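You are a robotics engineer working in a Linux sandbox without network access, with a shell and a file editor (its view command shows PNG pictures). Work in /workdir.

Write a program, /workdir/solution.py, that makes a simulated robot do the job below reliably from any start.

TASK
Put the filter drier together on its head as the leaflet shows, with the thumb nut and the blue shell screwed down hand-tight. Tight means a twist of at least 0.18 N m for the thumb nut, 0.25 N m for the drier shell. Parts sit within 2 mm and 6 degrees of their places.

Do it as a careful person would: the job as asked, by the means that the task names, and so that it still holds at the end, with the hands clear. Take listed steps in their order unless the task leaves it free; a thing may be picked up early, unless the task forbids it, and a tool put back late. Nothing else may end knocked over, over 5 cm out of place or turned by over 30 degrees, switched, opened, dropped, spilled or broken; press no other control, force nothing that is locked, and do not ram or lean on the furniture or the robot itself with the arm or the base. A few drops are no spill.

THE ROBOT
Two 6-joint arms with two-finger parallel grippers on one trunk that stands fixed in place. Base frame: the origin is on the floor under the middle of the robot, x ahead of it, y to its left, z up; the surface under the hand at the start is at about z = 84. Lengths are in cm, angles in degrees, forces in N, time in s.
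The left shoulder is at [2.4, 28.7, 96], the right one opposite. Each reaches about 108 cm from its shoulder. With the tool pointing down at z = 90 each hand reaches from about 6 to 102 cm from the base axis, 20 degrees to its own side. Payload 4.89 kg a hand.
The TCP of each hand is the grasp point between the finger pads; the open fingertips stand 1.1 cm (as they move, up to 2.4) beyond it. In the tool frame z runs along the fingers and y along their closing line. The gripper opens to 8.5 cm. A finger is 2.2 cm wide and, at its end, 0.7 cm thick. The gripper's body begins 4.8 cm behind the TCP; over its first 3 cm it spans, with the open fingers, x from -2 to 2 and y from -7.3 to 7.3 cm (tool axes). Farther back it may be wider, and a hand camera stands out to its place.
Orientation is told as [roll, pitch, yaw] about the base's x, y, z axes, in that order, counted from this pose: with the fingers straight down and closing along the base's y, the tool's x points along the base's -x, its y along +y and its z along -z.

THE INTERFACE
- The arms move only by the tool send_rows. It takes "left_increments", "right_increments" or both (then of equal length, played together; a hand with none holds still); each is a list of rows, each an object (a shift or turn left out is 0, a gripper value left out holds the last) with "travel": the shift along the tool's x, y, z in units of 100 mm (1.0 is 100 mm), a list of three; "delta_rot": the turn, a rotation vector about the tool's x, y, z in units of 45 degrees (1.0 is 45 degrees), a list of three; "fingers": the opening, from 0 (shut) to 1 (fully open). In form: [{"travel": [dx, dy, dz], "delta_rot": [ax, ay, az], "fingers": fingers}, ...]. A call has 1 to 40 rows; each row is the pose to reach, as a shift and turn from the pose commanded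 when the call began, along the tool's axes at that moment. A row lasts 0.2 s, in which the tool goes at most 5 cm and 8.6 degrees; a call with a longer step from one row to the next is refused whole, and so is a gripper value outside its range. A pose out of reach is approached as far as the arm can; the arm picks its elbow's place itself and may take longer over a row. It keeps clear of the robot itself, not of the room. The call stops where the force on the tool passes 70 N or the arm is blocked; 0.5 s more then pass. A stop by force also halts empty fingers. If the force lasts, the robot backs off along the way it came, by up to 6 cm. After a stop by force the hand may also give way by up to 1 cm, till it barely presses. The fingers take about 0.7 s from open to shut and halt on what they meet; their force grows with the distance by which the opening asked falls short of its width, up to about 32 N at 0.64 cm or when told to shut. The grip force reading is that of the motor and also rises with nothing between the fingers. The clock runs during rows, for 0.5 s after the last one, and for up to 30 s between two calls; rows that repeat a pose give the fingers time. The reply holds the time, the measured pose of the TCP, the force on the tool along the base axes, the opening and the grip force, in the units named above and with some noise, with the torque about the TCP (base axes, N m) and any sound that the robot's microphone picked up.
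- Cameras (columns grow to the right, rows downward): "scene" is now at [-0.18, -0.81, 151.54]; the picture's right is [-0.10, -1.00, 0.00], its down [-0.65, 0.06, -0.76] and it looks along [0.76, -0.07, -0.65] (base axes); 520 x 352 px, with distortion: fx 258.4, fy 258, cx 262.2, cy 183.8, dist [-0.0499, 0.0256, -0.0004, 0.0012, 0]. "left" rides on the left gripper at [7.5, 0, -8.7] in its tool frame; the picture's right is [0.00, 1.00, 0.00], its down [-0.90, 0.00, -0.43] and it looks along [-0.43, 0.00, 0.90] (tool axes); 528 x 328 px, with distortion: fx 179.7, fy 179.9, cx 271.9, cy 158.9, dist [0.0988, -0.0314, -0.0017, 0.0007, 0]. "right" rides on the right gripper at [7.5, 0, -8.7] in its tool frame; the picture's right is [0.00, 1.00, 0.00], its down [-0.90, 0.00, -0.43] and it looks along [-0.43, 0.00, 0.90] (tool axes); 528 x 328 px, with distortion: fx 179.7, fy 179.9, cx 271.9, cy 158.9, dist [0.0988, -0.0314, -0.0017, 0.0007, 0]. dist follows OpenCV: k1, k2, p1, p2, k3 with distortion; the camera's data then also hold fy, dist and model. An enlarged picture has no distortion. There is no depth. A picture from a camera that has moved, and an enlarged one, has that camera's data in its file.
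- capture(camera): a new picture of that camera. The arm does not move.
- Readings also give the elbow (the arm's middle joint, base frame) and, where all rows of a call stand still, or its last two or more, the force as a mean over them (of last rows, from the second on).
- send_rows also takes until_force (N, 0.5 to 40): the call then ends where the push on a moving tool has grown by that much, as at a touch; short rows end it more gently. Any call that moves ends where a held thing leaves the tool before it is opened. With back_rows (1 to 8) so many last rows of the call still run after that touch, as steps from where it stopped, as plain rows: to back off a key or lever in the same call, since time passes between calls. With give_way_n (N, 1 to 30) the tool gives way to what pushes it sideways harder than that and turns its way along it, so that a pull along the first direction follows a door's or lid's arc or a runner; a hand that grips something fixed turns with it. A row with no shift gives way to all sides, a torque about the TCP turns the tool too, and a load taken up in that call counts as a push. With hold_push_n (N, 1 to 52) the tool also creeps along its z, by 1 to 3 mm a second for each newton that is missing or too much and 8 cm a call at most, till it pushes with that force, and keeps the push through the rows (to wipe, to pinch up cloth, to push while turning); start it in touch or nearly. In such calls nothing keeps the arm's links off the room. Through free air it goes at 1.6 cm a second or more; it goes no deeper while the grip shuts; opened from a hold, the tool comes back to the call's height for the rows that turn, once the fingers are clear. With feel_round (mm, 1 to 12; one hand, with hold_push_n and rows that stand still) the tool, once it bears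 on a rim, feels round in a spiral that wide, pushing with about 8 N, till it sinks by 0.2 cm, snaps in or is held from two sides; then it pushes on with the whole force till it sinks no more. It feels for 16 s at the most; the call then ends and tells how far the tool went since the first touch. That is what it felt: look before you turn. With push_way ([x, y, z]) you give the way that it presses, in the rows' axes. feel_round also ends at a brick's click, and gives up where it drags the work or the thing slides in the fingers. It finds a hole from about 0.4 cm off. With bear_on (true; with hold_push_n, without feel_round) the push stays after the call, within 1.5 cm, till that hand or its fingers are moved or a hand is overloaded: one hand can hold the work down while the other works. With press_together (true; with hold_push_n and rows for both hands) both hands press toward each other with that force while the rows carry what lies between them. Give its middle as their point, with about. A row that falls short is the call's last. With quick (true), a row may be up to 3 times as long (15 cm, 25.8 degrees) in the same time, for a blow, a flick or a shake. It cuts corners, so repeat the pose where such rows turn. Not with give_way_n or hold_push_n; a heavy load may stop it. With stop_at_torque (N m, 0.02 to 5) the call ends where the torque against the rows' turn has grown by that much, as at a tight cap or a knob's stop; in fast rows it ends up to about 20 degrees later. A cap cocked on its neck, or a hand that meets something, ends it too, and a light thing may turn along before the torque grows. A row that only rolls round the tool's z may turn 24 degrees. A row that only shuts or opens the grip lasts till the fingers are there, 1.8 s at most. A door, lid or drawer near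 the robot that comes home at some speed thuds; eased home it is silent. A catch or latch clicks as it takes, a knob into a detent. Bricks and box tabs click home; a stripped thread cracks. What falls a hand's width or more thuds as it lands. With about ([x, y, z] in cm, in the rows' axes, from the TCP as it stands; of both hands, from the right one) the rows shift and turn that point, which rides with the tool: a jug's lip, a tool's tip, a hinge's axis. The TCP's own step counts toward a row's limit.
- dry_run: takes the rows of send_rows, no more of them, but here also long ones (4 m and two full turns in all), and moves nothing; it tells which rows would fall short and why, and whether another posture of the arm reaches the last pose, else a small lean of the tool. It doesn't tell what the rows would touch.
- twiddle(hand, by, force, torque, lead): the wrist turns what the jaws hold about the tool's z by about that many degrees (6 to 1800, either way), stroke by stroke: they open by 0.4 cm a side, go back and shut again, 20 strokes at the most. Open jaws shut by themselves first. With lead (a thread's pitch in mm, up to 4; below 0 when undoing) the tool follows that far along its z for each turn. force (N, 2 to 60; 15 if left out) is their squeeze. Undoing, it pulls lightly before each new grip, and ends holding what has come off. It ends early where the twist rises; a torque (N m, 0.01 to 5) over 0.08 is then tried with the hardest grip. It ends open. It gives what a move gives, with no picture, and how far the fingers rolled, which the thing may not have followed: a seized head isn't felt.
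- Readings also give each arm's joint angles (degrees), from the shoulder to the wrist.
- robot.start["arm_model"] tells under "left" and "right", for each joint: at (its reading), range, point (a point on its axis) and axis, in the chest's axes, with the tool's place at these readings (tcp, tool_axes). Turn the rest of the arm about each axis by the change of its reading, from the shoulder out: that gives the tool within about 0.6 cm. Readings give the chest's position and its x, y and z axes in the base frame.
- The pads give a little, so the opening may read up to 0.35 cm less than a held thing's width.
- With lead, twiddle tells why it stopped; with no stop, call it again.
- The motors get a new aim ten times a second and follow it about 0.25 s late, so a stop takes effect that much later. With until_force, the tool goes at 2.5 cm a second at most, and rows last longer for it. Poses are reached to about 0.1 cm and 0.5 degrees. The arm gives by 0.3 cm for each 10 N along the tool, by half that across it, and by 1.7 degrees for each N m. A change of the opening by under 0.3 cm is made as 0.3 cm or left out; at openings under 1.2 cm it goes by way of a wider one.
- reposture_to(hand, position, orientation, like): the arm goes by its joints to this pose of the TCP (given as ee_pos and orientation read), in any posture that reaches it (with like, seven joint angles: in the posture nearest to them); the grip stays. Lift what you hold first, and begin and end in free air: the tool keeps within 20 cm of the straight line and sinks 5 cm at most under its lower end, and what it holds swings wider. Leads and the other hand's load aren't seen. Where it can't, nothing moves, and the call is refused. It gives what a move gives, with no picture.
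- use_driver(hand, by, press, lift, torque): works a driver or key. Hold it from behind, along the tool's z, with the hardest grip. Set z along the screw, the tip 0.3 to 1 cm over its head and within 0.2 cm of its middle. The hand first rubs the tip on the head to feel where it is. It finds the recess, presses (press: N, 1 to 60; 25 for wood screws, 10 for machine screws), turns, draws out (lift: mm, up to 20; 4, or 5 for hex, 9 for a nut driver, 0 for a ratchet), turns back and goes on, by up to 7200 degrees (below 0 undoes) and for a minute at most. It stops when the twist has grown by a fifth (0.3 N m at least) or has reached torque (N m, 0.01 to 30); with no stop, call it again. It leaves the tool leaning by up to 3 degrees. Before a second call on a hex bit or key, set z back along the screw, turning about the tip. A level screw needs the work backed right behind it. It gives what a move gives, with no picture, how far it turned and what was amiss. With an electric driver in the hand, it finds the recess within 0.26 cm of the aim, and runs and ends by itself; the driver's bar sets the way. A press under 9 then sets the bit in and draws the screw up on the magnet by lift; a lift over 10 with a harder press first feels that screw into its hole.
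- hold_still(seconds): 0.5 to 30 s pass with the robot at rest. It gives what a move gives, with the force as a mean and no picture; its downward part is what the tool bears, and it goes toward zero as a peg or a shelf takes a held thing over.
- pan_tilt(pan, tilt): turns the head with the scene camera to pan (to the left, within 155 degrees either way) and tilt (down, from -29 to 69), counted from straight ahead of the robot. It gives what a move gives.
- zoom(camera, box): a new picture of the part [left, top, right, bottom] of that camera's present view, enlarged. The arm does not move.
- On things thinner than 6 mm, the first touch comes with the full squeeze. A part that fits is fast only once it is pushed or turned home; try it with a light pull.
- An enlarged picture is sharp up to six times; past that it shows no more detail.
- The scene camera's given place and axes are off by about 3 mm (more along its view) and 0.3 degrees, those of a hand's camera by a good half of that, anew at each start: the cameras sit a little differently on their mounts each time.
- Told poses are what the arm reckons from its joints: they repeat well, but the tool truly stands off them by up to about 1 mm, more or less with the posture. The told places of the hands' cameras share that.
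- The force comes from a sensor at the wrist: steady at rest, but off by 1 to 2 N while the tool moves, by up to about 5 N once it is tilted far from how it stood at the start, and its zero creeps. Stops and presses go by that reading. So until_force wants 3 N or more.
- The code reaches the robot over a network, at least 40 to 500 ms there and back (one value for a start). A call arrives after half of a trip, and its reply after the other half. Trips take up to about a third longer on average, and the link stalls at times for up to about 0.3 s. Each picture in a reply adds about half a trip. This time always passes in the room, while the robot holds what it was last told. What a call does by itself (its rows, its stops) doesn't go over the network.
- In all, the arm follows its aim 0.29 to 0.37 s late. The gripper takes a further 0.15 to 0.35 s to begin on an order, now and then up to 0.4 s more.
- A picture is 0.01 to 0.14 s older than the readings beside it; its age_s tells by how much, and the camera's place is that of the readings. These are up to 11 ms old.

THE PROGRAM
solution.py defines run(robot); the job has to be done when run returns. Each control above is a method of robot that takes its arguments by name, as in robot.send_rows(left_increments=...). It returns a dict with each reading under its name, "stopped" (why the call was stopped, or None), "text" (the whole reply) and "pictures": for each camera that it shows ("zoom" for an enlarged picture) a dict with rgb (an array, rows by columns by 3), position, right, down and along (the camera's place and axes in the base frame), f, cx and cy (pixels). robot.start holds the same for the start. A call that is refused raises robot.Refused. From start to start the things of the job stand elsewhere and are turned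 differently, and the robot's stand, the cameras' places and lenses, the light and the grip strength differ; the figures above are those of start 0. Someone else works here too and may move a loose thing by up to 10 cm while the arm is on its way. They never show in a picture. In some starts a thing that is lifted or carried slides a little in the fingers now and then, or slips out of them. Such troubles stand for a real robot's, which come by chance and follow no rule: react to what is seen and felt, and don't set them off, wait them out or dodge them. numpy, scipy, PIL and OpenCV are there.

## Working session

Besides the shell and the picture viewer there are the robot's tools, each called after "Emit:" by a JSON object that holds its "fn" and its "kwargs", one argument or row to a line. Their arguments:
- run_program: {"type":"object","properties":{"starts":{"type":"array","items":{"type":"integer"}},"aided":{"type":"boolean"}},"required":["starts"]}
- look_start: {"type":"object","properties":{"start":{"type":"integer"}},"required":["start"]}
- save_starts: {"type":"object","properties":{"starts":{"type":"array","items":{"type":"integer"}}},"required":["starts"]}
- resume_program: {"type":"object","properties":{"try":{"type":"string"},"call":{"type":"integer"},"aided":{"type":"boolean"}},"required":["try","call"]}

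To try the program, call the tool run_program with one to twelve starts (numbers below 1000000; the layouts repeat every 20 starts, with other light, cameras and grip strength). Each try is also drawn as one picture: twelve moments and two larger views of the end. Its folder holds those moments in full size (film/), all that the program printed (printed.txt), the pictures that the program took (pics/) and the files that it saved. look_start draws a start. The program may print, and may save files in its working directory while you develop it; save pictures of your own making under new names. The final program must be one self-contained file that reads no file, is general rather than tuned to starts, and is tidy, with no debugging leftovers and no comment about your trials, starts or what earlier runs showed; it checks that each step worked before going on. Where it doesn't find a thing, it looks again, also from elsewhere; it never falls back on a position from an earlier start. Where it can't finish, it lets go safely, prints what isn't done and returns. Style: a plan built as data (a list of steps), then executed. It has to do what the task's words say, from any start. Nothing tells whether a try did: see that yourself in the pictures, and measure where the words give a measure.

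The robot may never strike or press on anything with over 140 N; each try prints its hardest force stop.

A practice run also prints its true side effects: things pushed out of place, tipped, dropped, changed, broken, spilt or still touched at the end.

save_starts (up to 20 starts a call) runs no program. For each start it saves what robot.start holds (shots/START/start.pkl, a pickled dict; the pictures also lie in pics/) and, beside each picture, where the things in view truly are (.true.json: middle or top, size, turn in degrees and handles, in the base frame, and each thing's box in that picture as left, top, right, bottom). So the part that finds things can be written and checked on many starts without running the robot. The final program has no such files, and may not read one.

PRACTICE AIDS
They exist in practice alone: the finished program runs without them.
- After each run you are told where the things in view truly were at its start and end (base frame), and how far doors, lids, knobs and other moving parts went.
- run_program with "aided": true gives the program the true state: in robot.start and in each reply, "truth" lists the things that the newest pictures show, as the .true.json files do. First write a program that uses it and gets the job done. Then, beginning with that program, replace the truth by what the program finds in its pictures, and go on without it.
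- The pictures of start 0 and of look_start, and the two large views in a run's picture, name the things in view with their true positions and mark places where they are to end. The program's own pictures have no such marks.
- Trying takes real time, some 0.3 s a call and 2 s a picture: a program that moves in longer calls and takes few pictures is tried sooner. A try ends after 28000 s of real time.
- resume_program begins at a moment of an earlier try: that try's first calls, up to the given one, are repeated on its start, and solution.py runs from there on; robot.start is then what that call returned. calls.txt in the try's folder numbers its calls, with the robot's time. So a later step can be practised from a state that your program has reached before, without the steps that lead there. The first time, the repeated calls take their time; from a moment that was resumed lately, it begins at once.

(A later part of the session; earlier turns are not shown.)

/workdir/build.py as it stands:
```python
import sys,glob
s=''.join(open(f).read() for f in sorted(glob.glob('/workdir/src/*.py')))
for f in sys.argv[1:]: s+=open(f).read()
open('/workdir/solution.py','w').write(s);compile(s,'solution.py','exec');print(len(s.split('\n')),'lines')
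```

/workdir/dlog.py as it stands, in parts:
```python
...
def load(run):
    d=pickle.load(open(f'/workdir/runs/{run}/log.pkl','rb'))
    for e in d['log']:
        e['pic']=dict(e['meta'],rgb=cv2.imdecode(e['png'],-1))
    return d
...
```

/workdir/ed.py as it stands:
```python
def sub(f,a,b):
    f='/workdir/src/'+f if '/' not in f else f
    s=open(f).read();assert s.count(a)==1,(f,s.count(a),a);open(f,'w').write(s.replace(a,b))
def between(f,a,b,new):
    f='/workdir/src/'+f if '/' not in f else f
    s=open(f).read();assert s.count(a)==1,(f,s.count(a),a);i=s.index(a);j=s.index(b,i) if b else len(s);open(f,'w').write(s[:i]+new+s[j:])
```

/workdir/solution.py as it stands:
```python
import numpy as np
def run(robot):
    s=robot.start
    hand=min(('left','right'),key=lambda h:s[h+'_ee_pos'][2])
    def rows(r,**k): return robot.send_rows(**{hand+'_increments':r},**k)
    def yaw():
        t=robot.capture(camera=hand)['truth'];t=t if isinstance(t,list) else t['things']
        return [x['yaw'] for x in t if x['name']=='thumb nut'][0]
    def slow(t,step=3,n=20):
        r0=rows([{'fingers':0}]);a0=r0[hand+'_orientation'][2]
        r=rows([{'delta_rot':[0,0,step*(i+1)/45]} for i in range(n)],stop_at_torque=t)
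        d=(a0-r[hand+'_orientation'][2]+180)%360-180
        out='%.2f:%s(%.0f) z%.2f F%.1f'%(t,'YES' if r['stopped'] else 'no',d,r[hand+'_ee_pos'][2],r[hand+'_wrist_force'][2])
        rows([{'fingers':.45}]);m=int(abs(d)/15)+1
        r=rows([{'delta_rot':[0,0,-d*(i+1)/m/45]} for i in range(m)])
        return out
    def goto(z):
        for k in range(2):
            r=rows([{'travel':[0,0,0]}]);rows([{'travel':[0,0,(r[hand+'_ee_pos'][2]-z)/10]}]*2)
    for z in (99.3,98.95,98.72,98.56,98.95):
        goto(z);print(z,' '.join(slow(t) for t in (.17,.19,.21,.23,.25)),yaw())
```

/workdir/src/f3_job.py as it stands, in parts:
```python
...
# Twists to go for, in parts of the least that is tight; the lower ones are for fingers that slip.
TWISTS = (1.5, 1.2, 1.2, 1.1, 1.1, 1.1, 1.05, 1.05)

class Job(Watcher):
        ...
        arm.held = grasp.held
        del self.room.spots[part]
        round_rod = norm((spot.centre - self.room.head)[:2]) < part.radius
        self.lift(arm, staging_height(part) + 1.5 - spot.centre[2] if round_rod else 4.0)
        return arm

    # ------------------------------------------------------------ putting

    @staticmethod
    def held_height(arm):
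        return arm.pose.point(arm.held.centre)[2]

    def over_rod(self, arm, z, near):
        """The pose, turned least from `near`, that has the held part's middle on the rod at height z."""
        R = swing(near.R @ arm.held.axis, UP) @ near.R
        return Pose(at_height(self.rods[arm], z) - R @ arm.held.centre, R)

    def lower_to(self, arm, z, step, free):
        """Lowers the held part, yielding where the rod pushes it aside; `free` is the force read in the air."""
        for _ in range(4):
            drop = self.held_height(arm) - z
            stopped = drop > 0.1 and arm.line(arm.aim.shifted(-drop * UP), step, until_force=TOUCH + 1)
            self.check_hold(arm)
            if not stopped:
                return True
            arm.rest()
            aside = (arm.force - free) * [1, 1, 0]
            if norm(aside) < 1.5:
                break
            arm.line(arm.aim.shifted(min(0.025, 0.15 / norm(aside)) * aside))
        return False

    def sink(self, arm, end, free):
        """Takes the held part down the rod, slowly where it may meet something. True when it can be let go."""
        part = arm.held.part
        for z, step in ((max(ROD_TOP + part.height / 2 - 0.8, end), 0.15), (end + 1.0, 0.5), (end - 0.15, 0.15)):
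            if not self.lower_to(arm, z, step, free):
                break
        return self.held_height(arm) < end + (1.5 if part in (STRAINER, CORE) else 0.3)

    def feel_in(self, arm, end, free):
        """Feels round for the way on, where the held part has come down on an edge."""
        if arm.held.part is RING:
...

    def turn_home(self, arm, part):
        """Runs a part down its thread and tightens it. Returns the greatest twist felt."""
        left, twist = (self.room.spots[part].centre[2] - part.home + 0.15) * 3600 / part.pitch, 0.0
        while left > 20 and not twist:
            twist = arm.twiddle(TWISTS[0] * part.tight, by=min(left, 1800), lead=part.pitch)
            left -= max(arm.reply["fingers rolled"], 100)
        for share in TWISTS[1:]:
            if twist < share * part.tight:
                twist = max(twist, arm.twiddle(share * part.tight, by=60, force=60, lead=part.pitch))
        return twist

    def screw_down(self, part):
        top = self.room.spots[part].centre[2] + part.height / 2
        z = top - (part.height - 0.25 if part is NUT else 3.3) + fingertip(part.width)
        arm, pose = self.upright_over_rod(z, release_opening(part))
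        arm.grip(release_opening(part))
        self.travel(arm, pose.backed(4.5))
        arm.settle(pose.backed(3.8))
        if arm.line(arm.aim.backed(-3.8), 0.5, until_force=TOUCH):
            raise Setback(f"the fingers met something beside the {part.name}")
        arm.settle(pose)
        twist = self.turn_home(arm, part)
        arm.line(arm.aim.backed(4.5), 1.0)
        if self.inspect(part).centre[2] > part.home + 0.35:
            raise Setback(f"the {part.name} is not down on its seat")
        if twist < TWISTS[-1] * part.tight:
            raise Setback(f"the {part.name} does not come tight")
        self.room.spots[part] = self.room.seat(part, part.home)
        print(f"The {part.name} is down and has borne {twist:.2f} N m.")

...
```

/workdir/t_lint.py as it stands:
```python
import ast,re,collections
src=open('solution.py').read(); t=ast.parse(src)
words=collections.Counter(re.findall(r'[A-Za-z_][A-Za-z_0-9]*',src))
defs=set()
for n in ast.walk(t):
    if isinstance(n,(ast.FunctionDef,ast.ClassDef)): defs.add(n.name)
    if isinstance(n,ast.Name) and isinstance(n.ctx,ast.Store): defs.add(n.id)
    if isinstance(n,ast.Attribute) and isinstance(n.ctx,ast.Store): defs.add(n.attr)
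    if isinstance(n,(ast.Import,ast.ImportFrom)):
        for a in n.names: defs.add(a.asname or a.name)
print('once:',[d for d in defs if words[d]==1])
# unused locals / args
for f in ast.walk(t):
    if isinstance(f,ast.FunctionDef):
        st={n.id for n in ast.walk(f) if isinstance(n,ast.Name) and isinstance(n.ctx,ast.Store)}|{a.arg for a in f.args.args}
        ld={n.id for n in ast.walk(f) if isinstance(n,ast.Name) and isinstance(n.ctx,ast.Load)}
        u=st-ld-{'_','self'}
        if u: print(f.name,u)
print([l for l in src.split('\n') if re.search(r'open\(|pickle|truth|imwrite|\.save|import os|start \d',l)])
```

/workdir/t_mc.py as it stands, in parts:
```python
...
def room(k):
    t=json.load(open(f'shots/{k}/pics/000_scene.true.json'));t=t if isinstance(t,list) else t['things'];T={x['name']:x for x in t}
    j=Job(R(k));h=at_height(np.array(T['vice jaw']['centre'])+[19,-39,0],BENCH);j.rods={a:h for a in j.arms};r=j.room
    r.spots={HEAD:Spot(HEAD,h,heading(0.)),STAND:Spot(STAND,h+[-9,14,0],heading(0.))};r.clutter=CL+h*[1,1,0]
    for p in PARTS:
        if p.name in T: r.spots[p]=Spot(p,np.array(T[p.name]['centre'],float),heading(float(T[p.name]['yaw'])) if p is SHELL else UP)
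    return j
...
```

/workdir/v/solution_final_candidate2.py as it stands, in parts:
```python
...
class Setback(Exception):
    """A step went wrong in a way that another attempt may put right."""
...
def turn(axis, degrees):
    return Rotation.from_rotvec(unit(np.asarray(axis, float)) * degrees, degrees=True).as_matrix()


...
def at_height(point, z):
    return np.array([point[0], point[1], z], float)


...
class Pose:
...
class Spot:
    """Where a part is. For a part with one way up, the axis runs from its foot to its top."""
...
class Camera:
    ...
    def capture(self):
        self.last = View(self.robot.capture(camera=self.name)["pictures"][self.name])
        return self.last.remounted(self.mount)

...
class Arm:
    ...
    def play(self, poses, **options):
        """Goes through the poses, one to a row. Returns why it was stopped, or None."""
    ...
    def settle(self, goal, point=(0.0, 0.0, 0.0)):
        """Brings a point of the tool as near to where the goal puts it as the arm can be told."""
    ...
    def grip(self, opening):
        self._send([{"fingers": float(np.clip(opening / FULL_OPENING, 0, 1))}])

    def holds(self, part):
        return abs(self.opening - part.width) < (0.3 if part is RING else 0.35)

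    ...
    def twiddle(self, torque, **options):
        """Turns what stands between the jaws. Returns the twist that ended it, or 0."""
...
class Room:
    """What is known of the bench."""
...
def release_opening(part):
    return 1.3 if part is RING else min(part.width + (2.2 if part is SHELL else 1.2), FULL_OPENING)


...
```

```bash
cd /workdir && python3 - <<'E'
from ed import *
sub('f3_job.py','''TWISTS = (1.5, 1.2, 1.2, 1.1, 1.1, 1.1, 1.05, 1.05)''','''TWISTS = (1.5, 1.4, 1.4, 1.3, 1.3, 1.2, 1.2, 1.1, 1.1, 1.05, 1.05)''')
between('f3_job.py','    def turn_home(self, arm, part):','    def screw_down(self, part):','''    @staticmethod
    def wring(arm, part, pose, torque):
        """One slow stroke from the pose, with the hardest grip. True when the twist reaches the torque."""
        arm.settle(pose)
        arm.grip(0)
        if not arm.holds(part):
            arm.grip(release_opening(part))
            raise Setback(f"the fingers did not get a hold on the {part.name}")
        stroke = [Pose(arm.aim.p, arm.aim.R @ turn([0, 0, 1], angle)) for angle in range(3, 61, 3)]
        stopped = arm.play(stroke, stop_at_torque=torque) or ""
        arm.grip(release_opening(part))
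        return "torque" in stopped

    def turn_home(self, arm, part):
        """Runs a part down its thread and tightens it. Returns the greatest twist felt."""
        start, twist = arm.aim, 0.0
        left = (self.room.spots[part].centre[2] - part.home + 0.15) * 3600 / part.pitch
        while left > 20 and not twist:
            twist = arm.twiddle(TWISTS[0] * part.tight, by=min(left, 1800), lead=part.pitch)
            left -= max(arm.reply["fingers rolled"], 100)
        pose = Pose(at_height(start.p, arm.pose.p[2]), start.R)
        for torque in part.tight * np.array(TWISTS[1:]):
            if twist < torque and self.wring(arm, part, pose, torque):
                twist = torque
        return twist

''')
E
sed -n '/def upright_over_rod/,/def recover/p' src/f3_job.py | tail -62
cat > x_wring.py <<'E'

# dev experiment: resume before the nut's last strokes; only the finishing is run
def run(robot):
    class Shim:
        start=dict(robot.start);Refused=robot.Refused
        def __getattr__(s,k):
            def call(**kw):
                r=getattr(robot,k)(**kw)
                if k=='twiddle' or 'stop_at_torque' in kw:
                    t=robot.capture(camera=hand)['truth'];t=t if isinstance(t,list) else t['things']
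                    print(k,kw.get('torque') or round(kw['stop_at_torque'],3),r['stopped'],r[hand+'_ee_pos'],r[hand+'_orientation'],[x['yaw'] for x in t if x['name']=='thumb nut'])
                return r
            return call
    import pickle
    Shim.start['arm_model']=pickle.load(open('/workdir/shots/0/start.pkl','rb'))['arm_model']
    hand=min(('left','right'),key=lambda h:robot.start[h+'_ee_pos'][2])
    job=Job.__new__(Job);job.robot=Shim();job.room=Room();arm=Arm(job.robot,hand)
    job.room.spots[NUT]=Spot(NUT,np.array([0,0,NUT.home+.07]),UP)
    print(job.turn_home(arm,NUT))
E
python3 build.py x_wring.py
```

```text
    def upright_over_rod(self, z, opening):
        """The arm and pose best fit to work straight down on the rod's axis."""
        obstacles = self.room.obstacles()
        options = []
        for arm, yaw in product(self.rods, range(0, 360, 30)):
            pose = Pose(at_height(self.rods[arm], z), tool_axes(yaw))
            cost = obstacles.cost(arm, pose.backed(4.5), opening)
            if cost < np.inf:
                away = norm(arm.pose.p - pose.p) / 100
                options.append((cost + away + abs(arm.linkage.solve(pose.backed(4.5))[5]) / 200, arm, pose))
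        if not options:
            raise Setback("no hand reaches straight down onto the head")
        return min(options, key=lambda option: option[0])[1:]

    @staticmethod
    def wring(arm, part, pose, torque):
        """One slow stroke from the pose, with the hardest grip. True when the twist reaches the torque."""
        arm.settle(pose)
        arm.grip(0)
        if not arm.holds(part):
            arm.grip(release_opening(part))
            raise Setback(f"the fingers did not get a hold on the {part.name}")
        stroke = [Pose(arm.aim.p, arm.aim.R @ turn([0, 0, 1], angle)) for angle in range(3, 61, 3)]
        stopped = arm.play(stroke, stop_at_torque=torque) or ""
        arm.grip(release_opening(part))
        return "torque" in stopped

    def turn_home(self, arm, part):
        """Runs a part down its thread and tightens it. Returns the greatest twist felt."""
        start, twist = arm.aim, 0.0
        left = (self.room.spots[part].centre[2] - part.home + 0.15) * 3600 / part.pitch
        while left > 20 and not twist:
            twist = arm.twiddle(TWISTS[0] * part.tight, by=min(left, 1800), lead=part.pitch)
            left -= max(arm.reply["fingers rolled"], 100)
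        pose = Pose(at_height(start.p, arm.pose.p[2]), start.R)
        for torque in part.tight * np.array(TWISTS[1:]):
            if twist < torque and self.wring(arm, part, pose, torque):
                twist = torque
        return twist

    def screw_down(self, part):
        top = self.room.spots[part].centre[2] + part.height / 2
        z = top - (part.height - 0.25 if part is NUT else 3.3) + fingertip(part.width)
        arm, pose = self.upright_over_rod(z, release_opening(part))
        arm.grip(release_opening(part))
        self.travel(arm, pose.backed(4.5))
        arm.settle(pose.backed(3.8))
        if arm.line(arm.aim.backed(-3.8), 0.5, until_force=TOUCH):
            raise Setback(f"the fingers met something beside the {part.name}")
        arm.settle(pose)
        twist = self.turn_home(arm, part)
        arm.line(arm.aim.backed(4.5), 1.0)
        if self.inspect(part).centre[2] > part.home + 0.35:
            raise Setback(f"the {part.name} is not down on its seat")
        if twist < TWISTS[-1] * part.tight:
            raise Setback(f"the {part.name} does not come tight")
        self.room.spots[part] = self.room.seat(part, part.home)
        print(f"The {part.name} is down and has borne {twist:.2f} N m.")

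    def recover(self):
1875 lines
```

Emit:
{"fn": "resume_program", "kwargs": {
  "try": "031_start52",
  "call": 205,
  "aided": true
}}

```text
start 52: the program ran to its end; ended at 712 s after 30 calls; force stops 0; side effects: none; picture: runs/041_start52/film.png
truly, at the start (base frame, cm): sealing ring middle [65.8, 10.3, 85.7], turned -93.0 degrees; strainer middle [59.4, 1.9, 84.6], turned 47.0 degrees; desiccant core middle [87.4, 2.3, 87.0], turned -163.0 degrees; thumb nut middle [62.0, -5.2, 84.7], turned -177.0 degrees; drier shell middle [75.9, 11.8, 86.9], turned 67.0 degrees; vice jaw middle [56.0, 36.0, 91.0], slid to 0.0 (shut 0.0, open 8.0); vice screw bar middle [48.5, 36.0, 88.6], turned to 0.0 degrees (shut 0.0, open 200.0)
truly, at the end (base frame, cm): sealing ring middle [75.0, -3.1, 87.8], turned -83.0 degrees; strainer middle [75.0, -3.0, 89.6], turned 117.0 degrees; desiccant core middle [74.9, -3.0, 93.2], turned -179.0 degrees; thumb nut middle [75.0, -3.0, 96.8], turned -163.0 degrees; drier shell middle [75.9, 11.8, 86.9], turned 67.0 degrees; leaflet middle [106.5, -2.9, 97.3], turned -87.0 degrees; vice screw bar middle [48.5, 36.0, 88.6], turned to 0.0 degrees (shut 0.0, open 200.0); vice jaw middle [56.0, 36.0, 91.0], slid to 0.0 (shut 0.0, open 8.0); left carton flap middle [91.3, -42.5, 108.1], turned to 100.0 degrees (shut 0.0, open 190.0)
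truly, parts that move: vice jaw slides from 0 (shut) to 80 (open) mm: 0 at the start, 0 to 0 on the way, 0 at the end; vice screw bar turns from 0 (shut) to 200 (open) degrees: 0 at the start, 0 to 0 on the way, 0 at the end; left carton flap turns from 0 (shut) to 190 (open) degrees: 100 at the start, 100 to 100 on the way, 100 at the end
twiddle 0.27 None [74.96, -2.99, 98.83] [0.3, 1.0, -30.8] [-160.0]
twiddle 0.27 it turns too hard, or the strokes slip, at about 0.23 N m [75.01, -3.02, 98.82] [0.2, 1.3, -42.5] [-161.0]
send_rows 0.252 None [75.07, -3.01, 98.81] [-0.6, -0.3, -155.7] [-161.0]
send_rows 0.252 None [74.98, -3.05, 98.87] [-0.9, -0.3, -155.6] [-162.0]
send_rows 0.234 None [75.03, -3.01, 98.74] [-1.1, -0.4, -155.6] [-163.0]
send_rows 0.234 None [74.96, -3.01, 98.79] [-0.6, -0.2, -155.3] [-163.0]
0.23
```

```bash
cd /workdir && ls && cat x_wring.py && grep -n "wring" -A28 src/f3_job.py | head -150
```

```text
build.py
dev_aided.py
dev_log.py
dlog.py
ed.py
lib0.py
meas0.py
mont.py
pics
runs
shots
solution.py
src
src_old_aided
start0
t_41.py
t_41b.py
t_41c.py
t_41d.py
t_41e.py
t_a.py
t_b.py
t_c.py
t_cal.py
t_cal2.py
t_cal3.py
t_crop.py
t_d.py
t_dim.py
t_dim2.py
t_glob.py
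t_kin.py
t_lay.py
t_lint.py
t_loc.py
t_mask.py
t_mc.py
t_neg.py
t_rob.py
v
x_drop.py
x_nut.py
x_rim.py
x_ring.py
x_wring.py

# dev experiment: resume before the nut's last strokes; only the finishing is run
def run(robot):
    class Shim:
        start=dict(robot.start);Refused=robot.Refused
        def __getattr__(s,k):
            def call(**kw):
                r=getattr(robot,k)(**kw)
                if k=='twiddle' or 'stop_at_torque' in kw:
                    t=robot.capture(camera=hand)['truth'];t=t if isinstance(t,list) else t['things']
                    print(k,kw.get('torque') or round(kw['stop_at_torque'],3),r['stopped'],r[hand+'_ee_pos'],r[hand+'_orientation'],[x['yaw'] for x in t if x['name']=='thumb nut'])
                return r
            return call
    import pickle
    Shim.start['arm_model']=pickle.load(open('/workdir/shots/0/start.pkl','rb'))['arm_model']
    hand=min(('left','right'),key=lambda h:robot.start[h+'_ee_pos'][2])
    job=Job.__new__(Job);job.robot=Shim();job.room=Room();arm=Arm(job.robot,hand)
    job.room.spots[NUT]=Spot(NUT,np.array([0,0,NUT.home+.07]),UP)
    print(job.turn_home(arm,NUT))
187:    def wring(arm, part, pose, torque):
188-        """One slow stroke from the pose, with the hardest grip. True when the twist reaches the torque."""
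189-        arm.settle(pose)
190-        arm.grip(0)
191-        if not arm.holds(part):
192-            arm.grip(release_opening(part))
193-            raise Setback(f"the fingers did not get a hold on the {part.name}")
194-        stroke = [Pose(arm.aim.p, arm.aim.R @ turn([0, 0, 1], angle)) for angle in range(3, 61, 3)]
195-        stopped = arm.play(stroke, stop_at_torque=torque) or ""
196-        arm.grip(release_opening(part))
197-        return "torque" in stopped
198-
199-    def turn_home(self, arm, part):
200-        """Runs a part down its thread and tightens it. Returns the greatest twist felt."""
201-        start, twist = arm.aim, 0.0
202-        left = (self.room.spots[part].centre[2] - part.home + 0.15) * 3600 / part.pitch
203-        while left > 20 and not twist:
204-            twist = arm.twiddle(TWISTS[0] * part.tight, by=min(left, 1800), lead=part.pitch)
205-            left -= max(arm.reply["fingers rolled"], 100)
206-        pose = Pose(at_height(start.p, arm.pose.p[2]), start.R)
207-        for torque in part.tight * np.array(TWISTS[1:]):
208:            if twist < torque and self.wring(arm, part, pose, torque):
209-                twist = torque
210-        return twist
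211-
212-    def screw_down(self, part):
213-        top = self.room.spots[part].centre[2] + part.height / 2
214-        z = top - (part.height - 0.25 if part is NUT else 3.3) + fingertip(part.width)
215-        arm, pose = self.upright_over_rod(z, release_opening(part))
216-        arm.grip(release_opening(part))
217-        self.travel(arm, pose.backed(4.5))
218-        arm.settle(pose.backed(3.8))
219-        if arm.line(arm.aim.backed(-3.8), 0.5, until_force=TOUCH):
220-            raise Setback(f"the fingers met something beside the {part.name}")
221-        arm.settle(pose)
222-        twist = self.turn_home(arm, part)
223-        arm.line(arm.aim.backed(4.5), 1.0)
224-        if self.inspect(part).centre[2] > part.home + 0.35:
225-            raise Setback(f"the {part.name} is not down on its seat")
226-        if twist < TWISTS[-1] * part.tight:
227-            raise Setback(f"the {part.name} does not come tight")
228-        self.room.spots[part] = self.room.seat(part, part.home)
229-        print(f"The {part.name} is down and has borne {twist:.2f} N m.")
230-
231-    def recover(self):
232-        """Gets the hands out from among the things and empties them."""
233-        for arm in self.arms:
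234-            if arm.pose.p[2] < ROD_TOP + 6:
235-                self.lift(arm, 13 if norm((arm.pose.p - self.room.head)[:2]) < 6 else 5)
236-            if arm.held:
```

```bash
cd /workdir && ls runs | tail -20; grep -rhoi "stopped[^,]*torque[^,]*" runs/040* 2>/dev/null | sort | uniq -c | head; cat runs/040*/printed.txt | head -60; cat runs/041*/printed.txt
```

```text
031_start46
031_start47
031_start48
031_start49
031_start50
031_start51
031_start52
031_start53
031_start54
031_start55
032_start52
033_start52
034_start47
035_start52
036_start47
037_start52
038_start52
039_start52
040_start52
041_start52
99.3 0.17:YES(1) z99.31 F0.1 0.19:YES(21) z99.32 F-0.2 0.21:no(60) z99.34 F0.2 0.23:no(60) z99.36 F0.1 0.25:no(60) z99.35 F0.2 -164.0
98.95 0.17:YES(2) z98.95 F0.2 0.19:YES(3) z98.96 F0.6 0.21:no(60) z98.94 F0.1 0.23:no(60) z98.97 F0.3 0.25:no(60) z98.97 F0.3 -165.0
98.72 0.17:YES(3) z98.77 F0.3 0.19:YES(5) z98.77 F0.4 0.21:YES(26) z98.76 F0.4 0.23:YES(26) z98.76 F0.3 0.25:YES(27) z98.67 F0.6 -166.0
98.56 0.17:YES(7) z98.57 F0.7 0.19:YES(10) z98.57 F0.5 0.21:YES(12) z98.57 F0.2 0.23:no(60) z98.57 F0.2 0.25:no(60) z98.58 F0.1 -171.0
98.95 0.17:YES(11) z98.98 F-0.1 0.19:YES(32) z98.98 F0.1 0.21:YES(34) z98.99 F0.3 0.23:YES(35) z98.97 F0.2 0.25:no(60) z98.98 F0.3 -171.0
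twiddle 0.27 None [74.96, -2.99, 98.83] [0.3, 1.0, -30.8] [-160.0]
twiddle 0.27 it turns too hard, or the strokes slip, at about 0.23 N m [75.01, -3.02, 98.82] [0.2, 1.3, -42.5] [-161.0]
send_rows 0.252 None [75.07, -3.01, 98.81] [-0.6, -0.3, -155.7] [-161.0]
send_rows 0.252 None [74.98, -3.05, 98.87] [-0.9, -0.3, -155.6] [-162.0]
send_rows 0.234 None [75.03, -3.01, 98.74] [-1.1, -0.4, -155.6] [-163.0]
send_rows 0.234 None [74.96, -3.01, 98.79] [-0.6, -0.2, -155.3] [-163.0]
0.23
```

```bash
cd /workdir && cat runs/040_start52/calls.txt | tail -30 | cut -c1-260; grep -n "def play" -A32 src/c_arm.py; grep -n "def twiddle" -A25 src/c_arm.py
```

```text
308 906.2 s send_rows
309 913.5 s send_rows
310 914.9 s send_rows
311 916.5 s send_rows
312 916.6 s capture
313 917.6 s send_rows
314 918.9 s send_rows
315 919.9 s send_rows
316 921.1 s send_rows
317 922.5 s send_rows
318 925.0 s send_rows
319 926.4 s send_rows
320 927.5 s send_rows
321 929.1 s send_rows
322 933.5 s send_rows
323 934.9 s send_rows
324 936.4 s send_rows
325 938.0 s send_rows
326 942.6 s send_rows
327 944.0 s send_rows
328 945.4 s send_rows
329 946.8 s send_rows
330 950.9 s send_rows
331 952.3 s send_rows
332 953.8 s send_rows
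333 955.4 s send_rows
334 961.4 s send_rows
335 962.8 s send_rows
336 964.4 s send_rows
337 964.5 s capture
146:    def play(self, poses, **options):
147-        """Goes through the poses, one to a row. Returns why it was stopped, or None."""
148-        while poses:
149-            start, rows = self.aim, []
150-            for pose in poses[:self.MAX_ROWS]:
151-                spin = rotation_vector(start.R.T @ pose.R)
152-                if norm(spin) > 150:
153-                    break
154-                rows.append({"travel": list((pose.p - start.p) @ start.R / 10), "delta_rot": list(spin / 45)})
155-            self.aim, poses = poses[len(rows) - 1], poses[len(rows):]
156-            stopped = self._send(rows, **options)
157-            if stopped or options.keys() & {"hold_push_n", "give_way_n"} or norm(self.aim.p - self.pose.p) > 1.0:
158-                straight = norm(rotation_vector(self.aim.R.T @ self.pose.R)) < 1.0
159-                self.aim = Pose(self.pose.p, self.aim.R if straight else self.pose.R)
160-                return stopped
161-        return None
162-
163-    def line(self, goal, step=1.5, **options):
164-        """A straight move of `step` cm to a row."""
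165-        spin = norm(rotation_vector(self.aim.R.T @ goal.R))
166-        count = int(max(norm(goal.p - self.aim.p) / step, spin / 5)) + 1
167-        poses = [self.aim.blend(goal, k / count) for k in range(1, count + 1)]
168-        return self.play(poses + [goal], **options)
169-
170-    def settle(self, goal, point=(0.0, 0.0, 0.0)):
171-        """Brings a point of the tool as near to where the goal puts it as the arm can be told."""
172-        self.line(goal, 1.0)
173-        for _ in range(2):
174-            miss = goal.point(point) - self.pose.point(point)
175-            if norm(miss) < 0.04 or norm(miss) > 0.6:
176-                break
177-            self.line(self.aim.shifted(miss))
178-
188:    def twiddle(self, torque, **options):
189-        """Turns what stands between the jaws. Returns the twist that ended it, or 0."""
190-        stopped = self._read(self.robot.twiddle(hand=self.side, torque=torque, **options)) or ""
191-        self.aim = self.pose
192-        if "torque asked for" in stopped:
193-            return torque
194-        if told := re.search(r"([\d.]+) N m", stopped):
195-            return float(told[1])
196-        if stopped:
197-            raise Setback(f"the turning was stopped: {stopped}")
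198-        return 0.0
```

```bash
cd /workdir && cat > x_text.py <<'E'

# dev experiment: what does a torque stop say?
def run(robot):
    import pickle
    class Shim:
        start=dict(robot.start);Refused=robot.Refused
        def __getattr__(s,k):
            def call(**kw):
                r=getattr(robot,k)(**kw)
                if 'stop_at_torque' in kw: print(k,kw['stop_at_torque'],repr(r['stopped']),r[hand+'_orientation'],r[hand+'_moment'])
                return r
            return call
    Shim.start['arm_model']=pickle.load(open('/workdir/shots/0/start.pkl','rb'))['arm_model']
    hand=min(('left','right'),key=lambda h:robot.start[h+'_ee_pos'][2])
    job=Job.__new__(Job);job.robot=Shim();job.room=Room();arm=Arm(job.robot,hand)
    arm.twiddle(0.27,by=400,lead=1.25)
    pose=Pose(arm.pose.p, arm.pose.R)
    for t in (0.15,0.189):
        print(t, job.wring(arm,NUT,pose,t))
E
python3 build.py x_text.py && sed -n 200,214p runs/031_start52/calls.txt
```

```text
1875 lines
200 415.4 s send_rows
201 416.6 s send_rows
202 419.2 s send_rows
203 420.4 s send_rows
204 488.1 s twiddle
205 552.9 s twiddle
206 620.6 s twiddle
207 639.0 s twiddle
208 656.6 s twiddle
209 673.5 s twiddle
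210 691.0 s twiddle
211 708.2 s twiddle
212 731.5 s twiddle
213 733.5 s send_rows
214 735.8 s send_rows
```

Emit:
{"fn": "resume_program", "kwargs": {
  "try": "031_start52",
  "call": 205
}}

```text
start 52: the program ran to its end; ended at 617 s after 9 calls; force stops 0; side effects: none; picture: runs/042_start52/film.png
truly, at the start (base frame, cm): sealing ring middle [65.8, 10.3, 85.7], turned -93.0 degrees; strainer middle [59.4, 1.9, 84.6], turned 47.0 degrees; desiccant core middle [87.4, 2.3, 87.0], turned -163.0 degrees; thumb nut middle [62.0, -5.2, 84.7], turned -177.0 degrees; drier shell middle [75.9, 11.8, 86.9], turned 67.0 degrees; vice jaw middle [56.0, 36.0, 91.0], slid to 0.0 (shut 0.0, open 8.0); vice screw bar middle [48.5, 36.0, 88.6], turned to 0.0 degrees (shut 0.0, open 200.0)
truly, at the end (base frame, cm): sealing ring middle [75.0, -3.1, 87.8], turned -83.0 degrees; strainer middle [75.0, -3.0, 89.6], turned 118.0 degrees; desiccant core middle [74.9, -3.0, 93.2], turned -177.0 degrees; thumb nut middle [75.0, -3.0, 96.9], turned -160.0 degrees; drier shell middle [75.9, 11.8, 86.9], turned 67.0 degrees; leaflet middle [106.5, -2.9, 97.3], turned -87.0 degrees; vice screw bar middle [48.5, 36.0, 88.6], turned to 0.0 degrees (shut 0.0, open 200.0); vice jaw middle [56.0, 36.0, 91.0], slid to 0.0 (shut 0.0, open 8.0); left carton flap middle [91.3, -42.5, 108.1], turned to 100.0 degrees (shut 0.0, open 190.0)
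truly, parts that move: vice jaw slides from 0 (shut) to 80 (open) mm: 0 at the start, 0 to 0 on the way, 0 at the end; vice screw bar turns from 0 (shut) to 200 (open) degrees: 0 at the start, 0 to 0 on the way, 0 at the end; left carton flap turns from 0 (shut) to 190 (open) degrees: 100 at the start, 100 to 100 on the way, 100 at the end
send_rows 0.15 'stopped in row 3 (right hand): the torque grew by the amount asked; the commanded pose is now the measured one' [0.4, 0.6, 6.1] [0.04, -0.01, -0.12]
0.15 True
send_rows 0.189 'stopped in row 4 (right hand): the torque grew by the amount asked; the commanded pose is now the measured one' [0.3, 0.6, 4.3] [0.02, -0.01, -0.09]
0.189 True
```

```bash
cd /workdir && python3 build.py && python3 t_lint.py && awk 'length>120' solution.py | wc -l && cp solution.py v/solution_final_candidate3.py && md5sum solution.py && sed -n 1,300p src/f3_job.py
```

```text
1856 lines
once: ['run']
[]
0
a839f79c7dd30e1a0f2e33ac0e44f13a  solution.py


# ---------------------------------------------------------------- the job

# Twists to go for, in parts of the least that is tight; the lower ones are for fingers that slip.
TWISTS = (1.5, 1.4, 1.4, 1.3, 1.3, 1.2, 1.2, 1.1, 1.1, 1.05, 1.05)


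class Job(Watcher):
    def __init__(self, robot):
        super().__init__(robot)
        self.failed_grasps = []

    # ------------------------------------------------------------ taking

    def plan_grasp(self, spot):
        """A hold that takes the part to the head; failing that, to a place where it can be taken anew."""
        options = reachable_grasps(self.rods, spot, self.room, self.failed_grasps)
        for berth in (berth_on_head, berth_on_bench):
            arm, grasp = choose_grasp(options, partial(berth, room=self.room, obstacles=self.room.obstacles(spot.part)))
            if arm:
                return arm, grasp
        raise Setback(f"no hand can take the {spot.part.name} where it lies")

    def hover(self, spot):
        """Brings a hand over a part and measures it from there. Returns the arm and its grasp."""
        for _ in range(3):
            arm, planned = self.plan_grasp(spot)
            arm.grip(planned.opening)
            self.travel(arm, planned.pose.backed(HOVER))
            spot = self.look_at(arm, spot)
            if spot.resembles(planned.spot, 0.8):
                return arm, min(grasps(spot, self.room), key=planned.unlike)
        raise Setback(f"the {spot.part.name} does not stay in one place")

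    def pick_up(self, spot):
        """Takes a part and returns the arm that holds it."""
        part = spot.part
        arm, grasp = self.hover(spot)
        arm.line(grasp.pose.backed(HOVER), 1.0)
        blocked = arm.line(grasp.pose.backed(0.6), 0.5, until_force=TOUCH)
        if not blocked:
            arm.settle(grasp.pose.backed(0.4), grasp.held.centre)
            arm.line(arm.aim.backed(-0.4), 0.15, until_force=TOUCH)
            arm.grip(0)
        if blocked or not arm.holds(part):
            self.failed_grasps.append(grasp)
            arm.grip(grasp.opening)
            arm.line(grasp.pose.backed(HOVER))
            raise Setback(f"the fingers did not get a hold on the {part.name}")
        arm.held = grasp.held
        del self.room.spots[part]
        round_rod = norm((spot.centre - self.room.head)[:2]) < part.radius
        self.lift(arm, staging_height(part) + 1.5 - spot.centre[2] if round_rod else 4.0)
        return arm

    # ------------------------------------------------------------ putting

    @staticmethod
    def held_height(arm):
        return arm.pose.point(arm.held.centre)[2]

    def over_rod(self, arm, z, near):
        """The pose, turned least from `near`, that has the held part's middle on the rod at height z."""
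        R = swing(near.R @ arm.held.axis, UP) @ near.R
        return Pose(at_height(self.rods[arm], z) - R @ arm.held.centre, R)

    def lower_to(self, arm, z, step, free):
        """Lowers the held part, yielding where the rod pushes it aside; `free` is the force read in the air."""
        for _ in range(4):
            drop = self.held_height(arm) - z
            stopped = drop > 0.1 and arm.line(arm.aim.shifted(-drop * UP), step, until_force=TOUCH + 1)
            self.check_hold(arm)
            if not stopped:
                return True
            arm.rest()
            aside = (arm.force - free) * [1, 1, 0]
            if norm(aside) < 1.5:
                break
            arm.line(arm.aim.shifted(min(0.025, 0.15 / norm(aside)) * aside))
        return False

    def sink(self, arm, end, free):
        """Takes the held part down the rod, slowly where it may meet something. True when it can be let go."""
        part = arm.held.part
        for z, step in ((max(ROD_TOP + part.height / 2 - 0.8, end), 0.15), (end + 1.0, 0.5), (end - 0.15, 0.15)):
            if not self.lower_to(arm, z, step, free):
                break
        return self.held_height(arm) < end + (1.5 if part in (STRAINER, CORE) else 0.3)

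    def feel_in(self, arm, end, free):
        """Feels round for the way on, where the held part has come down on an edge."""
        if arm.held.part is RING:
            return False
        before = self.held_height(arm)
        arm.play([arm.aim] * 3, hold_push_n=TOUCH + 1, feel_round=4, push_way=list(-UP @ arm.aim.R))
        self.check_hold(arm)
        if self.held_height(arm) < before - 0.2 and self.sink(arm, end, free):
            return True
        return arm.held.part is SHELL and self.held_height(arm) < end + 0.6

    def lower_onto_head(self, arm):
        part = arm.held.part
        self.look_in_hand(arm)
        _, berth = berth_on_head(arm, arm.held, self.room, self.room.obstacles())
        if berth is None:
            self.put_down(arm)
            raise Setback(f"the {part.name} was put down, to be taken anew")
        self.travel(arm, self.over_rod(arm, staging_height(part), berth))
        for _ in range(3):
            self.look_in_hand(arm)
            arm.settle(self.over_rod(arm, ROD_TOP + 0.4 + part.height / 2, arm.pose), arm.held.centre)
            self.check_hold(arm)
            end, free = release_height(arm.held), arm.force
            if self.sink(arm, end, free) or self.feel_in(arm, end, free):
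                return self.let_go(arm)
            self.lift(arm, staging_height(part) - self.held_height(arm))
        raise Setback(f"the {part.name} does not go over the rod")

    def let_go(self, arm):
        spot, arm.held = arm.held.out_of(arm.pose), None
        self.room.spots[spot.part] = spot
        arm.grip(release_opening(spot.part))
        arm.line(arm.aim.backed(HOVER), 1.0)

    def put_down(self, arm):
        _, berth = berth_on_bench(arm, arm.held, self.room, self.room.obstacles())
        if berth:
            self.travel(arm, berth.shifted(4 * UP))
        arm.line(arm.aim.shifted((BENCH - self.held_height(arm)) * UP), 0.25, until_force=TOUCH)
        self.check_hold(arm)
        self.let_go(arm)

    def press_ring(self, ring):
        """Pushes the ring's high side down with the shut fingertips."""
        obstacles, high, options = self.room.obstacles(RING), bearing(-ring.axis), []
        for arm, aside, flip in product(self.rods, range(-60, 61, 20), (0, 180)):
            pose = by_the_cord(high + aside, flip, RING_LEAN, 0.0, 3.2).shifted(at_height(self.rods[arm], RING.home))
            cost = abs(aside) / 20 + sum(obstacles.cost(arm, p, 0.0, fingers=False) for p in (pose, pose.backed(HOVER)))
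            options.append((cost + norm(arm.pose.p - pose.p) / 60 + norm(arm.pose.R - pose.R) / 5, arm, pose))
        cost, arm, pose = min(options, key=lambda option: option[0])
        if cost == np.inf:
            raise Setback("no hand reaches the ring's high side")
        above = pose.shifted(2.2 * UP)
        arm.grip(0)
        self.travel(arm, above.backed(HOVER))
        arm.settle(above)
        arm.line(arm.aim.shifted(-2.3 * UP), 0.15, until_force=2 * TOUCH)
        arm.line(above)
        arm.line(above.backed(HOVER))

    # ------------------------------------------------------------ the steps

    def put_on(self, part):
        spot = self.find(part)
        if part in self.disturbed:
            spot = self.measure_freely(spot)
        if not self.room.on_head(spot):
            self.disturbed.setdefault(part, (self.overview, dict(self.room.spots)))
            self.lower_onto_head(self.pick_up(self.tell_ends(spot) if part in ONE_WAY_UP else spot))
        spot = self.inspect(part)
        for _ in range(4 * (part is RING)):
            if self.room.sits(spot):
                break
            self.press_ring(spot)
            spot = self.inspect(part)
        if not self.room.sits(spot):
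            raise Setback(f"the {part.name} does not sit down on the head")
        self.room.spots[part] = self.room.seat(part)
        self.fitted.add(part)

    def upright_over_rod(self, z, opening):
        """The arm and pose best fit to work straight down on the rod's axis."""
        obstacles = self.room.obstacles()
        options = []
        for arm, yaw in product(self.rods, range(0, 360, 30)):
            pose = Pose(at_height(self.rods[arm], z), tool_axes(yaw))
            cost = obstacles.cost(arm, pose.backed(4.5), opening)
            if cost < np.inf:
                away = norm(arm.pose.p - pose.p) / 100
                options.append((cost + away + abs(arm.linkage.solve(pose.backed(4.5))[5]) / 200, arm, pose))
        if not options:
            raise Setback("no hand reaches straight down onto the head")
        return min(options, key=lambda option: option[0])[1:]

    @staticmethod
    def wring(arm, part, pose, torque):
        """One slow stroke from the pose, with the hardest grip. True when the twist reaches the torque."""
        arm.settle(pose)
        arm.grip(0)
        if not arm.holds(part):
            arm.grip(release_opening(part))
            raise Setback(f"the fingers did not get a hold on the {part.name}")
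        stroke = [Pose(arm.aim.p, arm.aim.R @ turn([0, 0, 1], angle)) for angle in range(3, 61, 3)]
        stopped = arm.play(stroke, stop_at_torque=torque) or ""
        arm.grip(release_opening(part))
        return "torque" in stopped

    def turn_home(self, arm, part):
        """Runs a part down its thread and tightens it. Returns the greatest twist felt."""
        start, twist = arm.aim, 0.0
        left = (self.room.spots[part].centre[2] - part.home + 0.15) * 3600 / part.pitch
        while left > 20 and not twist:
            twist = arm.twiddle(TWISTS[0] * part.tight, by=min(left, 1800), lead=part.pitch)
            left -= max(arm.reply["fingers rolled"], 100)
        pose = Pose(at_height(start.p, arm.pose.p[2]), start.R)
        for torque in part.tight * np.array(TWISTS[1:]):
            if twist < torque and self.wring(arm, part, pose, torque):
                twist = torque
        return twist

    def screw_down(self, part):
        top = self.room.spots[part].centre[2] + part.height / 2
        z = top - (part.height - 0.25 if part is NUT else 3.3) + fingertip(part.width)
        arm, pose = self.upright_over_rod(z, release_opening(part))
        arm.grip(release_opening(part))
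        self.travel(arm, pose.backed(4.5))
        arm.settle(pose.backed(3.8))
        if arm.line(arm.aim.backed(-3.8), 0.5, until_force=TOUCH):
            raise Setback(f"the fingers met something beside the {part.name}")
        arm.settle(pose)
        twist = self.turn_home(arm, part)
        arm.line(arm.aim.backed(4.5), 1.0)
        if self.inspect(part).centre[2] > part.home + 0.35:
            raise Setback(f"the {part.name} is not down on its seat")
        if twist < TWISTS[-1] * part.tight:
            raise Setback(f"the {part.name} does not come tight")
        self.room.spots[part] = self.room.seat(part, part.home)
        print(f"The {part.name} is down and has borne {twist:.2f} N m.")

    def recover(self):
        """Gets the hands out from among the things and empties them."""
        for arm in self.arms:
            if arm.pose.p[2] < ROD_TOP + 6:
                self.lift(arm, 13 if norm((arm.pose.p - self.room.head)[:2]) < 6 else 5)
            if arm.held:
                self.put_down(arm)
```

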